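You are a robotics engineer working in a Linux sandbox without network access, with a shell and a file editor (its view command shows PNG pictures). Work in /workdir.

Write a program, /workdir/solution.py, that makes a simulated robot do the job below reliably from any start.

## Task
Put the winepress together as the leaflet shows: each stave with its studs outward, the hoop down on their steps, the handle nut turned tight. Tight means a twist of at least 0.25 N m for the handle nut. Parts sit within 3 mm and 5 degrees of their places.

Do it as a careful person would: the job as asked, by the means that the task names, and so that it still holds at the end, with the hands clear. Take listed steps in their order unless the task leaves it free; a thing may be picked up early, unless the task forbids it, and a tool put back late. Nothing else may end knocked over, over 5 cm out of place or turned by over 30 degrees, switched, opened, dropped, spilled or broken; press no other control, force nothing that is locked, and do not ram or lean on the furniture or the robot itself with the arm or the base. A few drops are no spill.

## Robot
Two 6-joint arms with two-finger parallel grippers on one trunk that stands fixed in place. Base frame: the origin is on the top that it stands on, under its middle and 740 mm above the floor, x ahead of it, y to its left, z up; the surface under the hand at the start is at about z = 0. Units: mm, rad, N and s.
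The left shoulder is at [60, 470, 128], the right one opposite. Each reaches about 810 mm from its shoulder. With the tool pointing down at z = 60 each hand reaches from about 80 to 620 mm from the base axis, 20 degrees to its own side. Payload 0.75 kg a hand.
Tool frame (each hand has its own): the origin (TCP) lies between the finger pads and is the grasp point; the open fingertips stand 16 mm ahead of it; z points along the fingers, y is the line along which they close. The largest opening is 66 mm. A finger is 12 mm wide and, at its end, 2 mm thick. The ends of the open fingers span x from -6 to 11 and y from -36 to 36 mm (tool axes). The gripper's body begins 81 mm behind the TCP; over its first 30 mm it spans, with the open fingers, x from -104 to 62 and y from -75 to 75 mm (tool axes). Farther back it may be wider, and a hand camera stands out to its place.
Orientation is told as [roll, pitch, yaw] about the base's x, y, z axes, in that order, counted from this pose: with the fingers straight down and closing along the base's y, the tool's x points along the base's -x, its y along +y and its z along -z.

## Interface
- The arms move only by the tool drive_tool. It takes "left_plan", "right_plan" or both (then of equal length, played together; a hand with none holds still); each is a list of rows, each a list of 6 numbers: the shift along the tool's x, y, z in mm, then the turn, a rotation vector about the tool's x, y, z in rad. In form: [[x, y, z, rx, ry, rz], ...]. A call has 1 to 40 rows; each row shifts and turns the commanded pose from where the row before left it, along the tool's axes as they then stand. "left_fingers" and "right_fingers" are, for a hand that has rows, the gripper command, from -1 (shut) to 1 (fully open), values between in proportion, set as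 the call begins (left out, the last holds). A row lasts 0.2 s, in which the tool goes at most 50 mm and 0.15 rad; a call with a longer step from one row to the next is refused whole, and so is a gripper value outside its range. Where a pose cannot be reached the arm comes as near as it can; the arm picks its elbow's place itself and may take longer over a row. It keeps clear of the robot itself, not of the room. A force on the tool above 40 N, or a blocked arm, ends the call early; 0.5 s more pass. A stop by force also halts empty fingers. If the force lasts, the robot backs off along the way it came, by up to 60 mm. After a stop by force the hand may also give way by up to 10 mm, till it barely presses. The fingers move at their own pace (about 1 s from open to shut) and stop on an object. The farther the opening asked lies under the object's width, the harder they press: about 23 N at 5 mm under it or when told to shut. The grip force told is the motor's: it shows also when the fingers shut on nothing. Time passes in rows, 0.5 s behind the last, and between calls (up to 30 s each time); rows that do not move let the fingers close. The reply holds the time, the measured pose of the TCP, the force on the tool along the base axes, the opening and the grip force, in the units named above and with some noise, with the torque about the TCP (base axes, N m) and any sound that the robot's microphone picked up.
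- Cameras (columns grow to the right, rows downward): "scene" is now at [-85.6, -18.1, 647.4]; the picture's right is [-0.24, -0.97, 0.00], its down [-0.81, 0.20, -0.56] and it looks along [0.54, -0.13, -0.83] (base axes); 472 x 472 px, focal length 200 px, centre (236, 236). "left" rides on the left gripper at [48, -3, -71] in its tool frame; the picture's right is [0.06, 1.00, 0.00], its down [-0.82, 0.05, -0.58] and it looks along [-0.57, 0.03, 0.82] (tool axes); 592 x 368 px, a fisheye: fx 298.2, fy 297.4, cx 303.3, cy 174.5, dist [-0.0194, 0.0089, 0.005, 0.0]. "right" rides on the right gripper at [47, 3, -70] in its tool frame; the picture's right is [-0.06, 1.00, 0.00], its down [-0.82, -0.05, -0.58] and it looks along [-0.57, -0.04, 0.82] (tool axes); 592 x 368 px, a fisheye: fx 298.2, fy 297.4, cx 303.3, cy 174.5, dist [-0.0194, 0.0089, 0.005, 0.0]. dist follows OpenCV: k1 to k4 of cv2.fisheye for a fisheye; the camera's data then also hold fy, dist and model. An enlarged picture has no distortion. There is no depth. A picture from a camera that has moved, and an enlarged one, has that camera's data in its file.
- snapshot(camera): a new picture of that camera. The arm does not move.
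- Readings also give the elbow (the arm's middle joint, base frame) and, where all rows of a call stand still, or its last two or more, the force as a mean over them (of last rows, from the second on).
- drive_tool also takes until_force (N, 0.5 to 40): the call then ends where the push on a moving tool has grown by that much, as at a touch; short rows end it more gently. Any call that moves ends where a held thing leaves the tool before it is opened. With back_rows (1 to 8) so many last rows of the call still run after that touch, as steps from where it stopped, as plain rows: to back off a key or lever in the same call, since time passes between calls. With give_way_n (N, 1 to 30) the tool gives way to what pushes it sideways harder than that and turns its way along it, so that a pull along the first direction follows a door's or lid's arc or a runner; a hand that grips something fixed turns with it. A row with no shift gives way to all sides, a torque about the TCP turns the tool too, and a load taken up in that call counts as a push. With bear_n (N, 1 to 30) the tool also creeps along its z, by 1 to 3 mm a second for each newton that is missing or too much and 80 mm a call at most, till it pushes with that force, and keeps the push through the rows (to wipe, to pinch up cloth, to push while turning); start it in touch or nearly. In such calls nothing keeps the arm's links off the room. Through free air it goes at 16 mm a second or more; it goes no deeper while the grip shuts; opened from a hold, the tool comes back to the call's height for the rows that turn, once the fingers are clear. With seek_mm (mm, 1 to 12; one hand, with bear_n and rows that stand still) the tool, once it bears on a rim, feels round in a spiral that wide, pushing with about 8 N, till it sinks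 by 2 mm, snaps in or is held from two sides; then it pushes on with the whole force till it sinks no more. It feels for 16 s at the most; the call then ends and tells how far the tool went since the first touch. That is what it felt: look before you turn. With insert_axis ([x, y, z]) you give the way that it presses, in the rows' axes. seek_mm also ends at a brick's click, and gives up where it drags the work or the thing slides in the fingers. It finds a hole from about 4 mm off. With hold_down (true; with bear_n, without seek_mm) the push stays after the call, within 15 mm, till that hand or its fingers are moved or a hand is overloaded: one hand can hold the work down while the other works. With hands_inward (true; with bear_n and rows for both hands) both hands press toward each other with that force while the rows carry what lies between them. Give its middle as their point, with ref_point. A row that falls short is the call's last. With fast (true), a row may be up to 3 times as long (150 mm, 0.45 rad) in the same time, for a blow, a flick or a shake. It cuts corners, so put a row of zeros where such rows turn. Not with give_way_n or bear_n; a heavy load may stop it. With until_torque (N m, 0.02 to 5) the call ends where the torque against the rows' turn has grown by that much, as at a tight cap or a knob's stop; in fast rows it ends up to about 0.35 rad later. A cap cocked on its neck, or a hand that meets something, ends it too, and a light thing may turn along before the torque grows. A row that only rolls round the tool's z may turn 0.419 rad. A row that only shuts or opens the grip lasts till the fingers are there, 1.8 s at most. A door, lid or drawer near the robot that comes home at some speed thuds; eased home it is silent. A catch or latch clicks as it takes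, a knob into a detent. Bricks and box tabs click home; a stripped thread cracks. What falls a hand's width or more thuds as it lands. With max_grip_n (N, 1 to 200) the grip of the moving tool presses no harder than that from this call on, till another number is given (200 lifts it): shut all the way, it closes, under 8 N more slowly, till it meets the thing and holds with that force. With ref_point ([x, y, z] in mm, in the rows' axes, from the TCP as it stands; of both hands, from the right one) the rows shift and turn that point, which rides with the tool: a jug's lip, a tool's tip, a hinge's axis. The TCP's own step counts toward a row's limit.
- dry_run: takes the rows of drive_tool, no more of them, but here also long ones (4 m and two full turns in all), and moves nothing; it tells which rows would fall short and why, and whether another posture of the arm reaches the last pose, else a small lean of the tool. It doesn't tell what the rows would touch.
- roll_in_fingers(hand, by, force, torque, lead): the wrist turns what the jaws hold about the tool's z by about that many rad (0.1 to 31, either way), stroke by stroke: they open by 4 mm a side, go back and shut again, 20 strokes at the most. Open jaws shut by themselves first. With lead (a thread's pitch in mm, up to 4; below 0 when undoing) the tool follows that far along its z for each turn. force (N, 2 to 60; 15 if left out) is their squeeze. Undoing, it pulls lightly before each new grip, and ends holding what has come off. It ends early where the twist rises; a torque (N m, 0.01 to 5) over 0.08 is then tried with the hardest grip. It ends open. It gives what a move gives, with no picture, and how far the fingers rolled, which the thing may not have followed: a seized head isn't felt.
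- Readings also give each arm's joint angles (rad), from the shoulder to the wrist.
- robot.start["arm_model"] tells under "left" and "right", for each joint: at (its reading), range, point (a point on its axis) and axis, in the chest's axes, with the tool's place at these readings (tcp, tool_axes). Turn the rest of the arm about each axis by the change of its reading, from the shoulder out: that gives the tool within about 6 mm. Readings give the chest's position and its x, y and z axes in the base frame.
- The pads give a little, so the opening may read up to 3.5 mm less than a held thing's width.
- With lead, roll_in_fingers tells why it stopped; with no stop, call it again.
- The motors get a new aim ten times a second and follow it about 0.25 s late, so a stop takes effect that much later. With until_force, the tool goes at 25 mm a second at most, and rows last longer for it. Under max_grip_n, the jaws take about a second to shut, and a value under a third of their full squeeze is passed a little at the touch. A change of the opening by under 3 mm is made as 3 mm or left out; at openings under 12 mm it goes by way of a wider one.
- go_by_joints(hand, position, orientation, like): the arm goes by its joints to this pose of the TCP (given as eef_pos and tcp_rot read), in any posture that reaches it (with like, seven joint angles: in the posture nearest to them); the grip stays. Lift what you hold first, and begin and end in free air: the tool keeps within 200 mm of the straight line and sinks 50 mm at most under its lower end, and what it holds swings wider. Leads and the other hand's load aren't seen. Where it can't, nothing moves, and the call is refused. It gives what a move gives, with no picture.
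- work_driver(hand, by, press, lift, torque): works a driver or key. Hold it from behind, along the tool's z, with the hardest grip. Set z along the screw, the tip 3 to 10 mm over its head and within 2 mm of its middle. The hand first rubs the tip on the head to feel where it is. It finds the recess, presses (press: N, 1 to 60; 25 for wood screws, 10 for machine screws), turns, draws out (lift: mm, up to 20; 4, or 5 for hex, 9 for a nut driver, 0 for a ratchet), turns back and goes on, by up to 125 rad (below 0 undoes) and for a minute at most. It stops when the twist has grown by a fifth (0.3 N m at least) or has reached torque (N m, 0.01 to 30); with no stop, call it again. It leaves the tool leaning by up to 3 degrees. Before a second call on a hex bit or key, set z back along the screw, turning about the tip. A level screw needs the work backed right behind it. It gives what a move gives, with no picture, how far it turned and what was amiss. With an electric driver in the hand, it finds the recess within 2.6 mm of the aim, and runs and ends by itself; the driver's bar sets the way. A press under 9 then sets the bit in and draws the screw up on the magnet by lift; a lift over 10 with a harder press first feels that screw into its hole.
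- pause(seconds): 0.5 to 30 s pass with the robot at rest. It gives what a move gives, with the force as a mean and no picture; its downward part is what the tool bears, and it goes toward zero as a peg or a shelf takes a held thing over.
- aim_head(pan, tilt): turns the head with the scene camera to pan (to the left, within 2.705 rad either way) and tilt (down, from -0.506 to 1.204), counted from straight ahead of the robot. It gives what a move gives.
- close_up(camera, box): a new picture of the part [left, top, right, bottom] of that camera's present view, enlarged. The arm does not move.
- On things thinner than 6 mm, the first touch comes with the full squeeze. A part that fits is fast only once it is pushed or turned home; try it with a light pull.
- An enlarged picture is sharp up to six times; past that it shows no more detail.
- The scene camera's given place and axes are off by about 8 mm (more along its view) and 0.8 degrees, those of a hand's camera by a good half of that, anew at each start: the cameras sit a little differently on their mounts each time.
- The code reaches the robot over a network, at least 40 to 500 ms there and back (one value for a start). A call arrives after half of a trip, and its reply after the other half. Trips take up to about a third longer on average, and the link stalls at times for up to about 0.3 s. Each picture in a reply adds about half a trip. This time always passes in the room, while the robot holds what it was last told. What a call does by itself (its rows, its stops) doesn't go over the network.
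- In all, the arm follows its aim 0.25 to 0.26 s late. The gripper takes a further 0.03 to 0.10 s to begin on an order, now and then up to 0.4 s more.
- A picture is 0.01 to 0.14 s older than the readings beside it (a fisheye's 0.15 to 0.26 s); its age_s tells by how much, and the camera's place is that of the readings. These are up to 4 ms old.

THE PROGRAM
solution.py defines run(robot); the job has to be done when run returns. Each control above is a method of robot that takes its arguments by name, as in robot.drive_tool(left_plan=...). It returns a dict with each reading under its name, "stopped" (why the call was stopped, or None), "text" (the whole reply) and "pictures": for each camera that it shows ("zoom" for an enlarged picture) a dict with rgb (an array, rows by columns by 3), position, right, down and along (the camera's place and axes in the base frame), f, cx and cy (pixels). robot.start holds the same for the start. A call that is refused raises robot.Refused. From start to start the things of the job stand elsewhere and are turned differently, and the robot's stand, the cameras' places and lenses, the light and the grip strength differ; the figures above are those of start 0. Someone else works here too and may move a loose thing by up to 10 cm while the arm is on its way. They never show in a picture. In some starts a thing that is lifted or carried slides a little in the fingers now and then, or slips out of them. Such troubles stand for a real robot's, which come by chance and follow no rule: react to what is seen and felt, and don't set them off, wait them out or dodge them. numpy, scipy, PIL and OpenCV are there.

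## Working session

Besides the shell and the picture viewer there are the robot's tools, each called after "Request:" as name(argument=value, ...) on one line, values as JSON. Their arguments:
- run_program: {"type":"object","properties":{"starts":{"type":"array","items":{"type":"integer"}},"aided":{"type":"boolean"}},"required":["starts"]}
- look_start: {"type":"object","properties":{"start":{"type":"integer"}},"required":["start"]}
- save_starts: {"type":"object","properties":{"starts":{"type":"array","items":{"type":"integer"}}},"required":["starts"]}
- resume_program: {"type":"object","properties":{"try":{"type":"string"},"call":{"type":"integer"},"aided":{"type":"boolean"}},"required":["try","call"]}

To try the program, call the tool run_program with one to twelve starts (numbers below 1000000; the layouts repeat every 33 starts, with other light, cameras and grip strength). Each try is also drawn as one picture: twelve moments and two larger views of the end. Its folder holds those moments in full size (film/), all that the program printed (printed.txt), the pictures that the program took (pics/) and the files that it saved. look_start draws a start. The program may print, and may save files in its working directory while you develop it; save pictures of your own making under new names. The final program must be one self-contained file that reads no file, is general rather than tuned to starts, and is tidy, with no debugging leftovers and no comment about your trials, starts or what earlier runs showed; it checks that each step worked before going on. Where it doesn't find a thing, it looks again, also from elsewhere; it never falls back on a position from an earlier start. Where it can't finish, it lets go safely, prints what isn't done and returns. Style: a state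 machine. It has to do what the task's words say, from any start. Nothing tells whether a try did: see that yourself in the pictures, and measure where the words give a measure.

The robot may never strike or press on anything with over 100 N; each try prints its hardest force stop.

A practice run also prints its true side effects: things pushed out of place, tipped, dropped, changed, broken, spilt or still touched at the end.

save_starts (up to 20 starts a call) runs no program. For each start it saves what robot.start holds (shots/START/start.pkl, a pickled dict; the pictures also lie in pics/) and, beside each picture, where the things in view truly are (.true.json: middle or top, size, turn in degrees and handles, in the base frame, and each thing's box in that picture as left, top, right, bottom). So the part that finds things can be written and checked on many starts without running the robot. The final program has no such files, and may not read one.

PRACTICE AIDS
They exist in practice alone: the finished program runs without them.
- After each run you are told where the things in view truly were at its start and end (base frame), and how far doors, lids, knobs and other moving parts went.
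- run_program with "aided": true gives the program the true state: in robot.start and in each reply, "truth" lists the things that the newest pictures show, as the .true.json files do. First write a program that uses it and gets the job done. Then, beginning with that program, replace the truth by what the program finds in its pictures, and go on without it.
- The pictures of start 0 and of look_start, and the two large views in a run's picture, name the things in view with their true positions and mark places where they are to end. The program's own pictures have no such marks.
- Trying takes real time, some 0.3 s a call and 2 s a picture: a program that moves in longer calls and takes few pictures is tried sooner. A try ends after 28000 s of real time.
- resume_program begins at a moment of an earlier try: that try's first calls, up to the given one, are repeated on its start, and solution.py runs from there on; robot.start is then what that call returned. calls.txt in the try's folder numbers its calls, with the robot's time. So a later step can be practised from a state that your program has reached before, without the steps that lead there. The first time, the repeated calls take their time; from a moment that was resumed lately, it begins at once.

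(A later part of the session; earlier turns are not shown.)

```bash
cd /workdir; wc -l src/*.py; cat src/00_head.py src/10_geometry.py src/20_shapes.py src/25_parts.py
```

```text
    14 src/00_head.py
   117 src/10_geometry.py
   226 src/20_shapes.py
   163 src/25_parts.py
   209 src/30_vision.py
   162 src/35_finder.py
    52 src/40_kinematics.py
   267 src/45_robot.py
   126 src/50_space.py
   170 src/55_room.py
    97 src/58_calibration.py
   160 src/60_holds.py
   219 src/65_errand.py
   110 src/70_nut.py
   249 src/80_job.py
  2341 total
"""Puts the winepress together: disc, plate, spacers, staves, hoop, washer and handle nut."""

import itertools
import math
from collections import Counter
from enum import Enum, auto
from functools import lru_cache, partial

import cv2
import numpy as np
from scipy.optimize import least_squares
from scipy.spatial import ConvexHull
from scipy.spatial.transform import Rotation

# ---------------------------------------------------------------- poses

UP = np.array([0.0, 0.0, 1.0])
TOOL_DOWN = np.diag([-1.0, 1.0, -1.0])
DEGREE = math.pi / 180


def rot(vector):
    return cv2.Rodrigues(np.asarray(vector, float).reshape(3, 1))[0]


def rotvec(matrix):
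    return Rotation.from_matrix(matrix[:3, :3]).as_rotvec()


def about_y(angle):
    cos, sin = math.cos(angle), math.sin(angle)
    return np.array([[cos, 0, sin], [0, 1, 0], [-sin, 0, cos]])


def about_z(angle):
    cos, sin = math.cos(angle), math.sin(angle)
    return np.array([[cos, -sin, 0], [sin, cos, 0], [0, 0, 1]])


def pose(position=(0.0, 0.0, 0.0), matrix=None):
    result = np.eye(4)
    result[:3, 3] = position
    if matrix is not None:
        result[:3, :3] = matrix
    return result


def standing(position, yaw=0.0):
    return pose(position, about_z(yaw))


def inverse(frame):
    return np.linalg.inv(frame)


def apply(frame, points):
    return np.asarray(points, float) @ frame[:3, :3].T + frame[:3, 3]


def shifted(frame, shift):
    return pose(frame[:3, 3] + shift, frame[:3, :3])


def raised(frame, height):
    return shifted(frame, height * UP)


def nudged(frame, change, pivot=None):
    """A pose shifted by change[:3] and turned by change[3:6] about a point, all in the axes of the pose's parent."""
    pivot = frame[:3, 3] if pivot is None else pivot
    turn = rot(change[3:6])
    return pose(pivot + change[:3] + turn @ (frame[:3, 3] - pivot), turn @ frame[:3, :3])


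def difference(frame, reference, point=(0.0, 0.0, 0.0)):
    """The shift of a point of a body, and the body's turn, from one pose to another."""
    return np.r_[apply(frame, point) - apply(reference, point), rotvec(frame[:3, :3] @ reference[:3, :3].T)]


def yaw_of(frame):
    return math.atan2(frame[1, 0], frame[0, 0])


def levelled(frame, height=0.0):
    return standing([frame[0, 3], frame[1, 3], height], yaw_of(frame))


def tilt_of(frame):
    return math.acos(np.clip(frame[2, 2], -1.0, 1.0))


def turn_of(first, second):
    return math.acos(np.clip(((first[:3, :3] * second[:3, :3]).sum() - 1) / 2, -1.0, 1.0))


def wrap(angle, period=2 * math.pi):
    return (angle + period / 2) % period - period / 2


def unit(vector):
    vector = np.asarray(vector, float)
    return vector / np.maximum(np.linalg.norm(vector, axis=-1, keepdims=True), 1e-9)


def length(vector):
    return math.sqrt(np.dot(vector, vector))


def heading(angle):
    return np.array([math.cos(angle), math.sin(angle), 0.0])


def bearing_of(vector):
    return math.atan2(vector[1], vector[0])


def turn_between(first, second):
    """The shortest rotation that takes one direction into another."""
    axis = np.cross(first, second)
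    return rot(unit(axis) * math.atan2(length(axis), float(np.dot(first, second))))


def leaning(yaw, lean):
    """The tool's axes when it faces yaw and its fingers lean forward; the camera is then on the low side."""
    return about_z(yaw) @ about_y(-lean) @ TOOL_DOWN


def corners_of(low, high):
    return np.array(list(itertools.product(*zip(low, high))), float)


# ---------------------------------------------------------------- shapes

PLAIN, LIT, RIDGE = range(3)
OUTLINE, CREASE, BRIGHT = range(3)
ANY, RED, WOOD, BROWN, GOLD, STEEL, BLACK, WHITE = range(8)
EDGE_ON = 0.008


class Convex:
    """The convex solid round some corners."""

    def __init__(self, corners):
        corners = np.asarray(corners, float)
        hull = ConvexHull(corners)
        faces = np.unique(hull.equations.round(4), axis=0)
        self.normals, self.distances = faces[:, :3], -faces[:, 3]
        self.edges = []
        for face, neighbours in enumerate(hull.neighbors):
            for other in neighbours[neighbours > face]:
                first, second = hull.equations[[face, other], :3]
                if first @ second < 0.999:
                    start, end = corners[np.intersect1d(hull.simplices[face], hull.simplices[other])]
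                    self.edges.append((start, end, first, second))

    def cloud(self, step):
        return np.concatenate([np.linspace(start, end, 2 + int(length(end - start) / step))
                               for start, end, _, _ in self.edges])

    def span(self, starts, rays, grow):
        """Where rays enter and leave the solid."""
        room = self.distances + grow - starts @ self.normals.T
        rate = rays @ self.normals.T
        rate = np.where(np.abs(rate) < 1e-9, 1e-9, rate)
        reach = room / rate
        return np.where(rate < 0, reach, -np.inf).max(1), np.where(rate > 0, reach, np.inf).min(1)

    def distance(self, points):
        return (points @ self.normals.T - self.distances).max(1)


def box(low, high, frame=np.eye(4)):
    return Convex(apply(frame, corners_of(low, high)))


class Cylinder:
    """An upright cylinder."""

    def __init__(self, radius, low, high, centre=(0.0, 0.0)):
        self.radius, self.low, self.high, self.centre = radius, low, high, np.array(centre, float)

    def cloud(self, step):
        angles = np.linspace(0, 2 * math.pi, max(6, int(2 * math.pi * self.radius / step)), endpoint=False)
        ring = self.centre + self.radius * np.c_[np.cos(angles), np.sin(angles)]
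        levels = 2 + int((self.high - self.low) / max(step, self.radius))
        return np.concatenate([np.c_[ring, np.full(len(ring), z)] for z in np.linspace(self.low, self.high, levels)])

    def span(self, starts, rays, grow):
        flat, way = starts[:, :2] - self.centre, rays[:, :2]
        square = (way ** 2).sum(1) + 1e-9
        nearest = -(flat * way).sum(1) / square
        inside = nearest ** 2 - ((flat ** 2).sum(1) - (self.radius + grow) ** 2) / square
        half = np.where(inside > 0, np.sqrt(np.abs(inside)), -1e9)
        rise = np.where(np.abs(rays[:, 2]) < 1e-9, 1e-9, rays[:, 2])
        first, second = (self.low - grow - starts[:, 2]) / rise, (self.high + grow - starts[:, 2]) / rise
        return (np.maximum(nearest - half, np.minimum(first, second)),
                np.minimum(nearest + half, np.maximum(first, second)))

    def distance(self, points):
        aside = np.hypot(points[:, 0] - self.centre[0], points[:, 1] - self.centre[1]) - self.radius
        above = np.maximum(self.low - points[:, 2], points[:, 2] - self.high)
        return np.hypot(np.maximum(aside, 0), np.maximum(above, 0)) + np.minimum(np.maximum(aside, above), 0)


def shaft(radius):
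    return Cylinder(radius, -1e4, 1e4) if radius else None


class Shape:
    """A rigid thing: the edges that a camera can see of it, and the solids, each perhaps hollow, that it fills.

    An edge sample is a point, its tangent, and for each of the two faces that meet there the face's normal and the
    direction into it. A LIT edge borders an upward face that outshines its surroundings; a RIDGE shows only where
    it is part of the outline. The bulk, if given, is a coarser set of solids to keep clear of.
    """

    def __init__(self, solids=(), step=5.0):
        self.samples, self.barrels, self.solids = [np.zeros((0, 20))], [], [(solid, None) for solid in solids]
        self.bulk, self.step = None, step

    def finished(self):
        self.samples, self.bulk = np.concatenate(self.samples), self.bulk or self.solids
        self.cloud = np.unique(np.concatenate([solid.cloud(self.step) for solid, _ in self.bulk]).round(2), axis=0)
        self.middle = (self.cloud.min(0) + self.cloud.max(0)) / 2
        self.radius = float(np.linalg.norm(self.cloud - self.middle, axis=1).max())
        return self

    def edge(self, points, tangents, first, second, colour, mark=PLAIN):
        points = np.asarray(points, float)
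        tangents, first, second = (unit(np.broadcast_to(v, points.shape)) for v in (tangents, first, second))
        into_first, into_second = np.cross(tangents, first), np.cross(tangents, second)
        into_first *= -np.sign((into_first * second).sum(1, keepdims=True))
        into_second *= -np.sign((into_second * first).sum(1, keepdims=True))
        marks = np.tile([colour, mark], (len(points), 1))
        self.samples.append(np.c_[points, tangents, first, second, into_first, into_second, marks])

    def line(self, start, end, first, second, colour, step, mark=PLAIN):
        start, end = np.asarray(start, float), np.asarray(end, float)
        count = max(1, round(length(end - start) / step))
        parts = (np.arange(count)[:, None] + 1.0) / (count + 1.0)
        self.edge(start + parts * (end - start), end - start, first, second, colour, mark)

    def circle(self, radius, height, facing, outward, colour, count, mark=PLAIN, gap=0.0, centre=(0.0, 0.0)):
        angles = gap + (np.arange(count) + 0.5) / count * (2 * math.pi - 2 * gap)
        radial = np.c_[np.cos(angles), np.sin(angles), np.zeros(count)]
        points = radius * radial + [centre[0], centre[1], height]
        self.edge(points, np.cross(UP, radial), facing * UP, outward * radial, colour, mark)

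    def barrel(self, radius, low, high, colour, count):
        self.barrels.append((radius, low + (np.arange(count) + 1.0) / (count + 1.0) * (high - low), colour))

    def tube(self, bore, radius, low, high, colour, count, foot=True):
        self.circle(radius, high, 1, 1, colour, count)
        if foot:
            self.circle(radius, low, -1, 1, colour, count)
        if high - low > 6:
            self.barrel(radius, low, high, colour, int((high - low) / 3))
        self.solids.append((Cylinder(radius, low, high), shaft(bore)))

    def prism(self, profile, half, colour, step):
        """The edges of a counter-clockwise (x, z) profile drawn out along y; hollow corners are left out."""
        corners = np.array([[x, 0.0, z] for x, z in profile])
        sides = np.roll(corners, -1, 0) - corners
        normals = unit(np.cross([0.0, 1.0, 0.0], sides))
        across = np.array([0.0, half, 0.0])
        for k, corner in enumerate(corners):
            for end in (across, -across):
                self.line(corner + end, corner + sides[k] + end, normals[k], end, colour, step)
            if sides[k] @ normals[k - 1] < 0:
                self.line(corner - across, corner + across, normals[k - 1], normals[k], colour, step / 2)

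    def block(self, solid, colour, step, mark=RIDGE):
        for start, end, first, second in solid.edges:
            self.line(start, end, first, second, colour, min(step, length(end - start) / 5), mark)
        self.solids.append((solid, None))

    def edges_from(self, eye):
        """All edge samples as seen from a point: place, tangent, own side, colour, kind, and which face the eye."""
        points, tangents, first, second, into_first, into_second = np.split(self.samples[:, :18], 6, axis=1)
        colours, marks = self.samples[:, 18:].astype(int).T
        sight = unit(eye - points)
        facing_first, facing_second = (first * sight).sum(1), (second * sight).sum(1)
        crease = (facing_first > EDGE_ON) & (facing_second > EDGE_ON)
        take_first = np.where(crease, first[:, 2] >= second[:, 2], facing_first > EDGE_ON)
        own = np.where(take_first[:, None], into_first, into_second)
        kinds = np.where(crease, CREASE, OUTLINE)
        kinds[(marks == LIT) & take_first | crease & (np.abs(first[:, 2] - second[:, 2]) > 0.6)] = BRIGHT
        shown = np.maximum(facing_first, facing_second) > EDGE_ON
        shown &= ~crease | (np.minimum(facing_first, facing_second) > 0.06) & (marks != RIDGE)
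        columns = [[points], [tangents], [own], [colours], [kinds], [shown]]
        for radius, heights, colour in self.barrels:
            far, count = max(length(eye[:2]), radius * 1.0001), len(heights)
            for side in (-1, 1):
                radial = heading(bearing_of(eye) + side * math.acos(radius / far))
                values = (radius * radial + heights[:, None] * UP, np.tile(UP, (count, 1)), np.tile(-radial, (count, 1)),
                          np.full(count, colour), np.full(count, OUTLINE), np.full(count, far > radius * 1.15))
                for column, value in zip(columns, values):
                    column.append(value)
        return [np.concatenate(column) for column in columns]

    def hides(self, points, eye, grow):
        rays = eye - points
        nearest = 0.5 / np.linalg.norm(rays, axis=1)
        hidden = np.zeros(len(points), bool)
        for solid, hollow in self.solids:
            enter, leave = solid.span(points, rays, grow)
            enter, leave = np.maximum(enter, nearest), np.minimum(leave, 1.0)
            hit = enter < leave
            if hollow is not None and hit.any():
                hollow_enter, hollow_leave = hollow.span(points, rays, -grow)
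                hit &= (enter < hollow_enter) | (leave > hollow_leave)
            hidden |= hit
        return hidden

    def distance(self, points):
        nearest = np.full(len(points), np.inf)
        for solid, hollow in self.bulk:
            away = solid.distance(points)
            nearest = np.minimum(nearest, away if hollow is None else np.maximum(away, -hollow.distance(points)))
        return nearest


class Thing:
    """A shape at a pose in the base frame."""

    def __init__(self, shape, frame, kind=None):
        self.shape, self.pose, self.kind = shape, frame, kind

    @property
    def middle(self):
        return apply(self.pose, self.shape.middle)

    @property
    def points(self):
        return apply(self.pose, self.shape.cloud)

    @property
    def bottom(self):
        return float((self.shape.cloud @ self.pose[2, :3]).min() + self.pose[2, 3])

    def at(self, frame):
        return Thing(self.shape, frame, self.kind)

    def gap(self, other, enough):
        """The distance to another thing; anything beyond enough counts as enough."""
        if length(self.middle - other.middle) > self.shape.radius + other.shape.radius + enough:
            return enough
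        between = inverse(other.pose) @ self.pose
        least = enough
        for points, shape in ((apply(between, self.shape.cloud), other.shape),
                              (apply(inverse(between), other.shape.cloud), self.shape)):
            points = points[((points - shape.middle) ** 2).sum(1) < (shape.radius + enough) ** 2]
            if len(points):
                least = min(least, float(shape.distance(points).min()))
        return least


# ---------------------------------------------------------------- the winepress, the room and the gripper (mm)

FLOOR, SOCKET_TOP, SOCKET_RING, SPINDLE_TOP = 62.0, 82.0, 63.1, 200.0
STAVE_STEP, STAVE_LENGTH = 90.0, 112.0
THREAD_START, PITCH = 10.3, 1.75
SOCKETS = [standing(SOCKET_RING * heading(angle * DEGREE) + FLOOR * UP, angle * DEGREE) for angle in range(18, 360, 36)]
SLOTS = [standing([x, y, 6.0]) for x in (25.0, -25.0) for y in (-96.0, -48.0, 0.0, 48.0, 96.0)]
FINGERTIP = np.array([3.7, 0.0, 15.4])
WIDEST = 66.0


def pan_shape():
    """The origin is on the table under the spindle, and x points along the spout."""
    shape = Shape()
    shape.circle(97.8, 76.3, 1, 1, RED, 100, gap=0.26)
    shape.circle(93.7, 76.3, 1, -1, RED, 100, LIT, gap=0.26)
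    shape.circle(97.8, 62.4, -1, 1, RED, 80, gap=0.26)
    shape.barrel(5.9, SOCKET_TOP, 125.0, ANY, 10)
    shape.circle(4.0, SPINDLE_TOP, 1, 1, ANY, 12)
    shape.solids = [(Cylinder(97.8, 62.4, 76.3), shaft(93.7)), (Cylinder(97.8, FLOOR - 1, FLOOR), None),
                    (Cylinder(6.0, FLOOR, SPINDLE_TOP), None)]
    shape.bulk = [shape.solids[0], shape.solids[2], (Cylinder(98.0, 0.0, FLOOR), None),
                  (Cylinder(73.0, FLOOR, SOCKET_TOP), shaft(54.0)), (box([90, -19, 60], [124, 19, 77]), None)]
    depth = SOCKET_TOP - FLOOR
    for socket in SOCKETS:
        for thick, wide, outward in ((8.73, 16.55, 1), (6.35, 14.32, -1)):
            rim = apply(socket, [[thick, -wide, depth], [thick, wide, depth], [-thick, wide, depth], [-thick, -wide, depth]])
            for start, end in zip(rim, np.roll(rim, -1, 0)):
                shape.line(start, end, UP, outward * np.cross(end - start, UP), RED, 5.0, LIT)
        shape.solids.append((box([-8.73, -16.55, 0], [8.73, 16.55, depth], socket),
                             box([-6.35, -14.32, -500], [6.35, 14.32, 500], socket)))
    for side in (-1, 1):
        shape.line([100, side * 17.6, 71], [122, side * 17.6, 71], UP, [0, side, 0], RED, 3.0)
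    for angle in (60, 180, 300):
        foot = 91.5 * heading(angle * DEGREE)[:2]
        shape.circle(13.0, 3.0, 1, 1, BLACK, 16, centre=foot)
        shape.bulk.append((Cylinder(13.0, 0.0, 60.0, foot), None))
    return shape.finished()


def stave_shape():
    """The origin is in the middle of the foot, and x points to the side with the studs and the step."""
    profile = [(-6, 0), (6, 0), (6, STAVE_STEP), (1, STAVE_STEP), (1, 102), (-3, STAVE_LENGTH), (-6, STAVE_LENGTH)]
    neck = [[x, y, z] for x, z in profile[3:] + [(-6, STAVE_STEP)] for y in (-14, 14)]
    shape = Shape([box([-6, -14, 0], [6, 14, STAVE_STEP]), Convex(neck)])
    shape.prism(profile, 14.0, WOOD, 3.0)
    return shape.finished()


def wheel_shape(colour, thickness, hub, height):
    shape = Shape()
    shape.tube(6.5, 51.0, 0.0, thickness, colour, 80)
    shape.tube(6.5, hub, thickness, height, colour, 36, foot=False)
    shape.circle(6.5, height, 1, -1, colour, 20)
    return shape.finished()


def ring_shape(colour, bore, radius, height, band=()):
    shape = Shape()
    count = int(30 + radius)
    shape.tube(bore, radius, 0.0, height, colour, count)
    shape.circle(bore, height, 1, -1, colour, int(15 + bore))
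    shape.circle(bore, 0.0, -1, -1, colour, int(15 + bore))
    for level in band:
        shape.circle(radius, level, -1, 1, ANY, count)
    return shape.finished()


def nut_shape():
    """The handle lies along x."""
    shape = Shape([Cylinder(11.0, 0.0, 22.0)])
    bar = [corners_of(-half, half) + 30 * UP for half in np.array([41.4, 6.6, 8.4]) - 3.5 * (1 - np.eye(3))]
    shape.block(Convex(np.concatenate(bar)), RED, 3.0)
    shape.circle(15.8, 0.0, -1, 1, RED, 60, RIDGE)
    shape.circle(13.0, 22.0, 1, 1, RED, 40, RIDGE)
    shape.bulk = [shape.solids[1], (Cylinder(16.0, 0.0, 10.0), shaft(6.5)), (Cylinder(13.0, 10.0, 22.0), shaft(6.5))]
    return shape.finished()


def screwed(frame, turn):
    """The nut's pose after a clockwise turn on its thread."""
    return frame @ standing([0, 0, -PITCH * turn / (2 * math.pi)], -turn)


def rack_shape():
    shape = Shape(step=12.0)
    shape.block(box([-44, -125, 0], [44, 125, 22]), ANY, 5.0, PLAIN)
    return shape.finished()


def leaflet_shape():
    """The origin is in the middle of the lower edge; the board leans back along x."""
    shape = Shape(step=25.0)
    shape.block(box([0, -209, 2], [3, 209, 298], pose(matrix=about_y(30 * DEGREE))), WHITE, 6.0)
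    shape.bulk = [(Convex([[x, y, z] for x, z in ((-3, 0), (147, 262), (160, 262), (230, 0)) for y in (-212, 212)]), None)]
    return shape.finished()


def pole_shape():
    """The scene camera's pole, of which only the foot can hide anything."""
    shape = Shape([Cylinder(40.0, 0.0, 30.0)], 25.0)
    shape.bulk = [(solid, None) for solid in (Cylinder(58.0, 0.0, 60.0, (5, 0)), Cylinder(45.0, 60.0, 300.0, (-25, 0)),
                                              Cylinder(45.0, 300.0, 720.0, (-165, 0)))]
    return shape.finished()


def finger_corner(side, opening, near, outer, back):
    """A point on one of a finger's four long edges, some way back from its tip."""
    return np.array([8.7 + 0.205 * back if near else -1.3 - 0.352 * back,
                     side * (opening / 2 + 0.097 * back + outer * (1.72 + 0.327 * back)), FINGERTIP[2] - back])


@lru_cache(maxsize=None)
def fingers_shape(opening):
    shape = Shape(step=6.0)
    for side in (-1, 1):
        corners = [finger_corner(side, opening, *which) for which in itertools.product((0, 1), (0, 1), (0, 62))]
        root = corners_of([-22, side * (opening / 2 + 5), -76], [21, side * (opening / 2 + 36), -50])
        shape.solids.append((Convex(np.r_[corners, root]), None))
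        inner, outer, far, near = [0, -side, 0.097], [0, side, 0.424], [-1, 0, 0.352], [1, 0, 0.205]
        for start, end, first, second, step in (((0, 0, 0), (0, 0, 50), inner, far, 2.5),
                                                ((1, 1, 0), (1, 1, 35), outer, near, 2.0),
                                                ((0, 0, 0), (1, 0, 0), inner, UP, 1.0)):
            shape.line(finger_corner(side, opening, *start), finger_corner(side, opening, *end), first, second, BLACK, step)
    return shape.finished()


class Kind:
    """A sort of part, with the colour, height and radius of the face by which it is spotted from above.

    Lying holds the poses in which it may rest on the table when it has fallen over, with its middle over the origin.
    """

    def __init__(self, name, shape, colour, level, radius, height, turns_alike=0, falls=()):
        self.name, self.shape, self.colour, self.level, self.radius = name, shape, colour, level, radius
        self.height, self.turns_alike, self.lying = height, turns_alike, []
        for turn in (about_y(fall * DEGREE) for fall in falls):
            middle, lowest = turn @ shape.middle, (shape.cloud @ turn[2]).min()
            self.lying.append(pose([-middle[0], -middle[1], -lowest], turn))

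    @property
    def round(self):
        return self.turns_alike == 0


PAN = Kind("pan", pan_shape(), RED, 73.0, 94.0, SPINDLE_TOP, 1)
DISC = Kind("drain disc", wheel_shape(STEEL, 3.0, 14.0, 22.0), STEEL, 4.0, 50.0, 22.0)
PLATE = Kind("pressing plate", wheel_shape(BROWN, 16.0, 22.0, 30.0), BROWN, 14.0, 51.0, 30.0)
SPACER = Kind("spacer block", ring_shape(WOOD, 6.5, 25.0, 30.0, (11.0, 19.0)), WOOD, 27.0, 26.0, 30.0, falls=(90,))
STAVE = Kind("stave", stave_shape(), WOOD, 60.0, 14.0, STAVE_LENGTH, 1, (90, -90))
HOOP = Kind("hoop", ring_shape(ANY, 66.4, 71.0, 18.0), BLACK, 9.0, 69.0, 18.0)
WASHER = Kind("thrust washer", ring_shape(GOLD, 6.6, 19.0, 10.0), GOLD, 7.0, 19.0, 10.0)
NUT = Kind("handle nut", nut_shape(), RED, 27.0, 20.0, 38.0, 2)
RACK = Kind("rack", rack_shape(), WOOD, 70.0, 90.0, 22.0, 1)
LEAFLET = Kind("leaflet", leaflet_shape(), WHITE, 0.0, 209.0, 260.0, 1)
PALM = Shape([box([-30, -76, -112], [34, 76, -75]), box([30, -20, -105], [63, 20, -66]),
              box([-105, -26, -155], [-25, 26, -81]), box([-32, -38, -200], [36, 38, -100])], 12.0).finished()
ARM_BASE = Shape([Cylinder(122.0, 0.0, 24.0), Cylinder(76.0, 24.0, 85.0), Cylinder(62.0, 85.0, 165.0),
                  box([-230, -55, 0], [0, 55, 80])], 25.0).finished()
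CAMERA_POLE = pole_shape()
ARM_LINK = Shape([box([-36, -36, -30], [36, 36, 335])], 30.0).finished()
```

```bash
cd /workdir; cat src/30_vision.py src/35_finder.py
```

```text
# ---------------------------------------------------------------- pictures

# Ranges of log red/green, log blue/green and log brightness, each counted from the colour of the table.
COLOURS = {RED: ((0.42, 9), (-0.4, 0.4), (-9, 9)), WOOD: ((0.045, 0.3), (-0.38, -0.05), (-0.55, 9)),
           BROWN: ((0.17, 0.45), (-0.4, -0.08), (-1.1, 0.05)), GOLD: ((0.02, 0.6), (-9, -0.45), (-9, 9)),
           STEEL: ((-0.3, -0.04), (0.03, 0.4), (-0.6, 9)), BLACK: ((-0.35, 0.25), (-0.4, 0.5), (-9, -0.75)),
           WHITE: ((-0.3, -0.05), (0.06, 0.4), (0.2, 9))}
SOFTNESS = (0.015, 0.015, 0.08)


def camera_pose(picture):
    left, _, right = np.linalg.svd(np.c_[picture["right"], picture["down"], picture["along"]])
    return pose(picture["position"], left @ right)


class View:
    """A picture without distortion, with the camera's pose, the table's colour in it, and the robot's parts."""

    def __init__(self, picture, camera, table=None, robot_parts=()):
        self.rgb = np.asarray(picture["rgb"], np.float32)
        self.focal, self.centre = picture["f"], np.array([picture["cx"], picture["cy"]]) - 0.5
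        self.camera, self.table, self.robot_parts = camera, table, list(robot_parts)
        self.blurred = {}

    def project(self, points):
        points = np.atleast_2d(points)
        return self.centre + self.focal * points[:, :2] / np.maximum(points[:, 2:], 1.0)

    def pixels_of(self, points):
        return self.project(apply(inverse(self.camera), points))

    def contains(self, pixels, margin=0):
        height, width = self.rgb.shape[:2]
        return (pixels >= margin).all(1) & (pixels[:, 0] < width - margin) & (pixels[:, 1] < height - margin)

    def sample(self, pixels, blur=1.0):
        if blur not in self.blurred:
            self.blurred[blur] = cv2.GaussianBlur(self.rgb, (0, 0), blur)
        pixels = pixels.astype(np.float32)
        return cv2.remap(self.blurred[blur], pixels[..., 0], pixels[..., 1], cv2.INTER_LINEAR,
                         borderMode=cv2.BORDER_REPLICATE)

    def shades(self, rgb):
        logs = np.log((rgb + 6) / (self.table + 6))
        return logs[..., 0] - logs[..., 1], logs[..., 2] - logs[..., 1], logs.mean(-1)

    def likeness(self, colour, rgb):
        """How well pixels go with one of the parts' colours, from 0 to 1."""
        like = np.ones(rgb.shape[:-1])
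        if colour != ANY and self.table is not None:
            for shade, (low, high), soft in zip(self.shades(rgb), COLOURS[colour], SOFTNESS):
                like *= np.clip(0.5 + np.minimum(shade - low, high - shade) / (3 * soft), 0, 1)
        return like

    def hidden(self, points, things, grow=1.0):
        """Which points the things hide from the camera."""
        eye, hidden = self.camera[:3, 3], np.zeros(len(points), bool)
        rays = unit(points - eye)
        for thing in things:
            way = thing.middle - eye
            near = np.flatnonzero(way @ way - (rays @ way) ** 2 < (thing.shape.radius + grow) ** 2)
            if len(near):
                back = inverse(thing.pose)
                hidden[near] |= thing.shape.hides(apply(back, points[near]), apply(back, eye), grow)
        return hidden


class Sight:
    """One shape in one view, behind some other things. placing(x) gives its pose for the unknowns x."""

    def __init__(self, view, shape, placing, others=()):
        self.view, self.shape, self.placing, self.others = view, shape, placing, list(others)
        self.points, self.hits, self.merit = np.zeros((0, 3)), np.zeros(0), 0.0

    def search(self, x, reach):
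        """Looks across each visible edge, up to reach mm to either side, for edges in the picture."""
        view, placed = self.view, self.placing(x)
        frame = inverse(view.camera) @ placed
        eye = inverse(frame)[:3, 3]
        points, tangents, own, colours, kinds, shown = self.shape.edges_from(eye)
        seen = apply(frame, points)
        pixels = view.project(seen)
        along = view.project(apply(frame, points + 0.1 * tangents)) - pixels
        scale = view.focal / np.maximum(seen[:, 2], 1.0)
        index = np.flatnonzero(shown & (seen[:, 2] > 10) & view.contains(pixels, 5)
                               & (np.linalg.norm(along, axis=1) > 0.015 * scale))
        index = index[~self.shape.hides(points[index], eye, -0.15)]
        index = index[~view.hidden(apply(placed, points[index]), self.others, 0.6)]
        self.points, self.hits, self.merit = points[index], np.zeros(len(index)), 0.0
        if not len(index):
            return
        pixels, along, colours, kinds = pixels[index], unit(along[index]), colours[index], kinds[index]
        self.normals = along[:, ::-1] * [-1, 1]
        inward = view.project(apply(frame, points[index] + 0.1 * own[index])) - pixels
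        self.normals *= np.where((inward * self.normals).sum(1) < 0, -1, 1)[:, None]
        self.pixels, self.scale = pixels, float(np.median(scale[index]))
        half = max(reach * self.scale, 4.0)
        step = 0.5 if half < 14 else 1.0 if half < 36 else 2.0
        offsets = np.arange(-int(half / step) - 7, int(half / step) + 8) * step
        lines = pixels[:, None] + offsets[None, :, None] * self.normals[:, None]
        blur = max(0.8, step)
        profile = sum(view.sample(lines + k * blur * along[:, None], blur) for k in (-3, -1.5, 0, 1.5, 3)) / 5
        lag = 2 if step < 1 else 1
        change = profile[:, 2 * lag:] - profile[:, :-2 * lag]
        level = profile[:, lag:-lag].mean(2) + 25
        grey = change.mean(2)
        tint = np.linalg.norm(change - grey[..., None], axis=2)
        strength = np.where((kinds == BRIGHT)[:, None] & (grey <= 0), 0, np.hypot(grey, 1.5 * tint))
        before, middle, after = strength[:, :-2], strength[:, 1:-1], strength[:, 2:]
        peak = (middle > before) & (middle >= after)
        bend = np.minimum(before + after - 2 * middle, -1e-6)
        self.found = offsets[lag + 1:-lag - 1] + step * np.clip(0.5 * (before - after) / bend, -0.5, 0.5)
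        contrast = np.maximum(middle - 1.0, 0) / level[:, 1:-1]
        places = np.arange(lag + 1, len(offsets) - lag - 1)
        inner, outer = np.minimum(places + 2 * lag + 1, len(offsets) - 1), np.maximum(places - 2 * lag - 1, 0)
        fitting = np.ones(contrast.shape)
        for colour in set(colours) - {ANY}:
            like, outline = view.likeness(colour, profile[colours == colour]), kinds[colours == colour] == OUTLINE
            fitting[colours == colour] = (0.35 + 0.65 * like[:, inner]) * (1 - 0.5 * outline[:, None] * like[:, outer])
        self.edges = np.where(peak, contrast ** 2 / (contrast ** 2 + 0.04 ** 2), 0)
        self.worth = self.edges * fitting

    def offsets(self, x):
        return ((self.view.pixels_of(apply(self.placing(x), self.points)) - self.pixels) * self.normals).sum(1)

    def pull(self, offsets, width):
        """Where the picture's edges draw each sample, and how surely."""
        nearness = self.worth * np.exp(-0.5 * ((self.found - offsets[:, None]) / width) ** 2)
        total = nearness.sum(1)
        return (nearness * self.found).sum(1) / (total + 1e-9) - offsets, total / (total + 0.2)

    def judge(self, x):
        if len(self.points):
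            near = np.abs(self.found - self.offsets(x)[:, None]) < max(1.0, 0.35 * self.scale)
            self.hits, self.merit = (self.edges * near).max(1), (self.worth * near).max(1).sum()


class Fit:
    """Finds the unknowns x that lay the shapes on the pictures' edges. Each is 0, give or take its spread.

    Its support is the share of the edges that should be in view which the pictures do show. Its merit, by which
    fits are compared, also counts whether those edges have the right colours.
    """

    def __init__(self, sights, spread, reach, start=(), finest=1.2):
        spread = np.asarray(spread, float)
        x = np.r_[start, np.zeros(len(spread) - len(start))]
        information = np.diag(spread ** -2.0)
        for reach in [reach] + [step for step in (8.0, 3.0, 1.2) if finest <= step < 0.65 * reach]:
            for sight in sights:
                sight.search(x, reach)
            active = [sight for sight in sights if len(sight.points)]
            slopes = [self.slope(sight, x, spread) for sight in active]
            for part in (0.55, 0.55, 0.45, 0.38, 0.3, 0.25, 0.2):
                information, drift = np.diag(spread ** -2.0), -x / spread ** 2
                for sight, slope in zip(active, slopes):
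                    width = max(part * reach * sight.scale, 0.9)
                    error, trust = sight.pull(sight.offsets(x), width)
                    trust = trust / (2.5 * width) ** 2
                    information += slope.T @ (trust[:, None] * slope)
                    drift += slope.T @ (trust * error)
                x = x + np.linalg.solve(information, drift)
        for sight in sights:
            sight.judge(x)
        hits = np.concatenate([sight.hits for sight in sights])
        self.sights, self.x, self.covariance = sights, x, np.linalg.inv(information)
        self.samples, self.support = len(hits), float(hits.sum() / (len(hits) + 3))
        self.pose, self.merit = sights[0].placing(x), sum(sight.merit for sight in sights) / (len(hits) + 10)

    @staticmethod
    def slope(sight, x, spread):
        here, steps = sight.offsets(x), np.minimum(spread, 1.0) * 1e-3
        return np.array([(sight.offsets(x + step * axis) - here) / step for step, axis in zip(steps, np.eye(len(x)))]).T


def surest_fit(sights, likely, possible, starts):
    """The fit within the likely spread, unless one from the starts, within the possible spread, is clearly better."""
    staying = Fit(sights, likely, 1.2)
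    roaming = max((Fit(sights, possible, 3.0, start) for start in [(), *starts]), key=lambda fit: fit.merit)
    if roaming.merit > 1.06 * staying.merit:
        return Fit(sights, possible, 1.2, roaming.x)
    return Fit(sights, likely, 1.2, staying.x)


def sights_of(views, things, others=(), pivot=None):
    """Things that move as one, by a shift and a turn in the base frame about a pivot."""
    pivot = things[0].middle if pivot is None else pivot
    return [Sight(view, thing.shape, lambda x, frame=thing.pose: nudged(frame, x, pivot),
                  [other for other in itertools.chain(things, others, view.robot_parts) if other is not thing])
            for view in views for thing in things]


def fit_things(views, things, spread, reach, others=(), pivot=None, start=(), finest=1.2):
    return Fit(sights_of(views, things, others, pivot), spread, reach, start, finest)


def moved(things, frame):
    """Copies of things that move as one, with the first of them at a pose."""
    return [thing.at(frame @ inverse(things[0].pose) @ thing.pose) for thing in things]


def best_fit(views, guesses, spread, reach, others=()):
    """Tries several guesses, each a list of things, and refines those that the pictures bear out best."""
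    rough = [(fit_things(views, things, spread, reach, others, finest=3.0), things) for things in guesses]
    likeliest = [moved(things, fit.pose) for fit, things in sorted(rough, key=lambda pair: -pair[0].merit)[:3]]
    return max((fit_things(views, things, spread, 3.0, others) for things in guesses[:1] + likeliest),
               key=lambda fit: fit.merit)


# ---------------------------------------------------------------- finding things on the table

CELL = 4.0
GRID = np.stack(np.meshgrid(np.arange(-50, 780, CELL), np.arange(-760, 640, CELL), indexing="ij"), -1)
ON_TABLE = (25.0, 25.0, 3.0, 0.01, 0.01, 0.25)
LEVEL = (25.0, 25.0, 5.0, 1e-4, 1e-4, 0.25)
RESTING = (25.0, 25.0, 0.01, 1e-4, 1e-4, 0.25)
ON_PRESS = (3.0, 3.0, 8.0, 0.08, 0.08, 0.25)


def table_colour(views, things):
    """The middling colour of the table in front of the robot, or None if too little of it is in view."""
    points = np.c_[GRID[25:130:2, 80:300:2].reshape(-1, 2), np.zeros(53 * 110)]
    colours = []
    for view in views:
        pixels = view.pixels_of(points)
        free = view.contains(pixels) & ~view.hidden(points, list(things) + view.robot_parts, 8.0)
        if free.any():
            colours.append(view.sample(pixels[None, free])[0])
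    return np.median(np.concatenate(colours), 0) if sum(map(len, colours)) > 100 else None


def colour_map(views, colour, level):
    """How much of a colour lies at each cell of a level plane, and which cells are in view."""
    points = np.dstack([GRID, np.full(GRID.shape[:2], level)]).reshape(-1, 3)
    total, count = np.zeros(GRID.shape[:2]), np.zeros(GRID.shape[:2])
    for view in views:
        pixels = view.pixels_of(points)
        seen = view.contains(pixels).reshape(count.shape)
        total += seen * view.likeness(colour, view.sample(pixels.reshape(GRID.shape)))
        count += seen
    return total / np.maximum(count, 1), count > 0


def ring_mean(values, inner, outer):
    span = np.arange(-int(outer / CELL), int(outer / CELL) + 1) * CELL
    radius = np.hypot(*np.meshgrid(span, span))
    kernel = ((radius >= inner) & (radius <= outer)).astype(float)
    return cv2.filter2D(values, -1, kernel / kernel.sum(), borderType=cv2.BORDER_CONSTANT)


def peaks(score, apart, least, most):
    score, found = score.copy(), []
    while len(found) < most and score.max() > least:
        found.append(np.r_[GRID[np.unravel_index(score.argmax(), score.shape)], 0.0])
        score[np.linalg.norm(GRID - found[-1][:2], axis=2) < apart] = 0
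    return found


def long_axis(values, centre, radius):
    """The middle and the direction of the patch round a point."""
    near = np.linalg.norm(GRID - centre[:2], axis=2) < radius
    weights, points = values[near] + 1e-9, GRID[near]
    middle = weights @ points / weights.sum()
    axes = np.linalg.eigh(np.cov(points.T, aweights=weights))[1]
    return np.r_[middle, 0.0], bearing_of(axes[:, 1])


def unexplained(views, colour, level, things):
    """A colour map without what the known things account for."""
    values, _ = colour_map(views, colour, level)
    cells = np.flatnonzero(values > 0.1)
    points = np.c_[GRID.reshape(-1, 2)[cells], np.full(len(cells), level)]
    eye = views[0].camera[:3, 3]
    beyond = eye + (points - eye) * (eye[2] + 2) / (eye[2] - level)
    values.flat[cells[views[0].hidden(beyond, things, 7.0)]] = 0
    return values


def spot(views, kind, things, most=3):
    """The places on the table where things of a kind may stand upright, the likeliest first."""
    values = unexplained(views, kind.colour, kind.level, things)
    if kind is HOOP:
        score = ring_mean(values, 64, 74) - np.maximum(ring_mean(values, 35, 52), ring_mean(values, 86, 100))
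    else:
        score = ring_mean(values, 0, kind.radius) - ring_mean(values, kind.radius + 8, kind.radius + 22)
    places = peaks(score, max(kind.radius, 40), 0.1, most)
    return [long_axis(values, place, 55)[0] for place in places] if kind in (NUT, STAVE) else places


def resting_guesses(views, kind, things, most):
    """For each place where a part may stand or lie on the table, the poses worth trying there."""
    yaws = np.arange(0.0, 2 * math.pi, math.pi / 9)
    turns = [0.0] if kind.round else yaws[:len(yaws) // kind.turns_alike]
    guesses = [[standing(place, yaw) for yaw in turns] for place in spot(views, kind, things, most)]
    for rest in kind.lying:
        values = unexplained(views, kind.colour, 1.5 * apply(rest, kind.shape.middle)[2], things)
        for place in peaks(ring_mean(values, 0, 20), 90, 0.3, most):
            guesses.append([standing(long_axis(values, place, 100)[0], yaw) @ rest for yaw in yaws])
    return guesses


def spout_evidence(views, frame):
    """How red the views are where a pan at this pose has its spout and legs, and not beside them."""
    spout = corners_of([103, -13, 70], [116, 13, 70])
    flanks = corners_of([108, -27, 70], [116, 27, 70])
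    legs = np.array([90 * heading(angle * DEGREE) + z * UP for angle in (60, 180, 300) for z in (12, 24)])
    evidence = 0.0
    for view in views:
        for points, weight in ((spout, 1.0), (flanks, -0.5), (legs, 0.5)):
            pixels = view.pixels_of(apply(frame, points))
            red = view.likeness(RED, view.sample(pixels[None]))[0]
            evidence += weight * (red * view.contains(pixels)).mean()
    return evidence


def fit_pan(views, place):
    """The pan's fit near a place. The sockets give its yaw but for tenths of a turn, and the spout gives the rest."""
    guesses = [[Thing(PAN.shape, standing(place, yaw * DEGREE))] for yaw in (0, 9, 18, 27)]
    frame = best_fit(views, guesses, ON_TABLE, 12.0).pose
    frame = max((frame @ standing([0, 0, 0], yaw * DEGREE) for yaw in range(0, 360, 36)),
                key=lambda turned: spout_evidence(views, turned))
    return fit_things(views, [Thing(PAN.shape, frame)], (10.0, 10.0, 15.0, 0.02, 0.02, 0.05), 3.0)


def find_leaflet(views, things):
    """The leaflet is the wide white patch whose lower edge stands on the table."""
    white, _ = colour_map(views, WHITE, 0.0)
    ahead, behind = (cv2.blur(np.roll(white, shift, 0), (int(380 / CELL), 9), borderType=cv2.BORDER_CONSTANT)
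                     for shift in (-6, 6))
    for place in peaks(ahead - behind, 150, 0.1, 2):
        guesses = [[Thing(LEAFLET.shape, standing(place + [0, y, 0], yaw))] for y in (-30, 0, 30) for yaw in (-0.12, 0, 0.12)]
        fit = best_fit(views, guesses, ON_TABLE, 25.0, things)
        if fit.support > 0.45:
            return fit.pose
    return None


def rack_guesses(view, place):
    """Staves stand upright, so the rack is where wood shows at every height."""
    footprint = np.min([colour_map([view], WOOD, level)[0] for level in (35, 60, 85, 110)], 0)
    middle, yaw = long_axis(footprint, place, 170)
    return [standing(middle, yaw + math.pi / 2) @ standing([x, y, 0], turn)
            for x in (-10, 0, 10) for y in (-10, 0, 10) for turn in (-0.07, 0, 0.07)]


def moved_rack_guesses(view, group):
    """Poses near a rack's last one at which the view shows most of its colours, given the staves that it holds."""
    rack, frames, scores = group[0], [], []
    board = np.array([[x, y, 22.0] for x in (-40, 0, 40) for y in range(-120, 121, 24)])
    staves = np.reshape([apply(inverse(rack.pose) @ stave.pose, [[0, 0, 50], [0, 0, 100]]) for stave in group[1:]], (-1, 3))
    for x, y, turn in itertools.product(range(-120, 121, 12), range(-120, 121, 12), np.arange(-0.6, 0.61, 0.1)):
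        frames.append(rack.pose @ standing([x, y, 0], turn))
        rgb = view.sample(view.pixels_of(apply(frames[-1], np.r_[board, staves]))[None])[0]
        wood = view.likeness(WOOD, rgb)
        scores.append(np.maximum(view.likeness(BROWN, rgb), 0.7 * wood)[:len(board)].sum() + wood[len(board):].sum())
    return [frames[index] for index in np.argsort(scores)[-30:]]


def turned_round(things):
    return [thing.at(thing.pose @ standing([0, 0, 0], math.pi * (thing.kind is STAVE))) for thing in things]


def fit_facing(views, things, spread, others):
    """Fits things with their staves facing either way, and gives the better fit with the things as it has them."""
    tries = [(best_fit(views, [moved(group, group[0].pose @ pose([x, 0, 0])) for x in (-4, 0, 4)], spread, 4.0, others),
              group) for group in (things, turned_round(things))]
    note("facing", None, [fit.merit * 100 for fit, _ in tries])
    fit, group = max(tries, key=lambda pair: pair[0].merit)
    return fit, moved(group, fit.pose)
```

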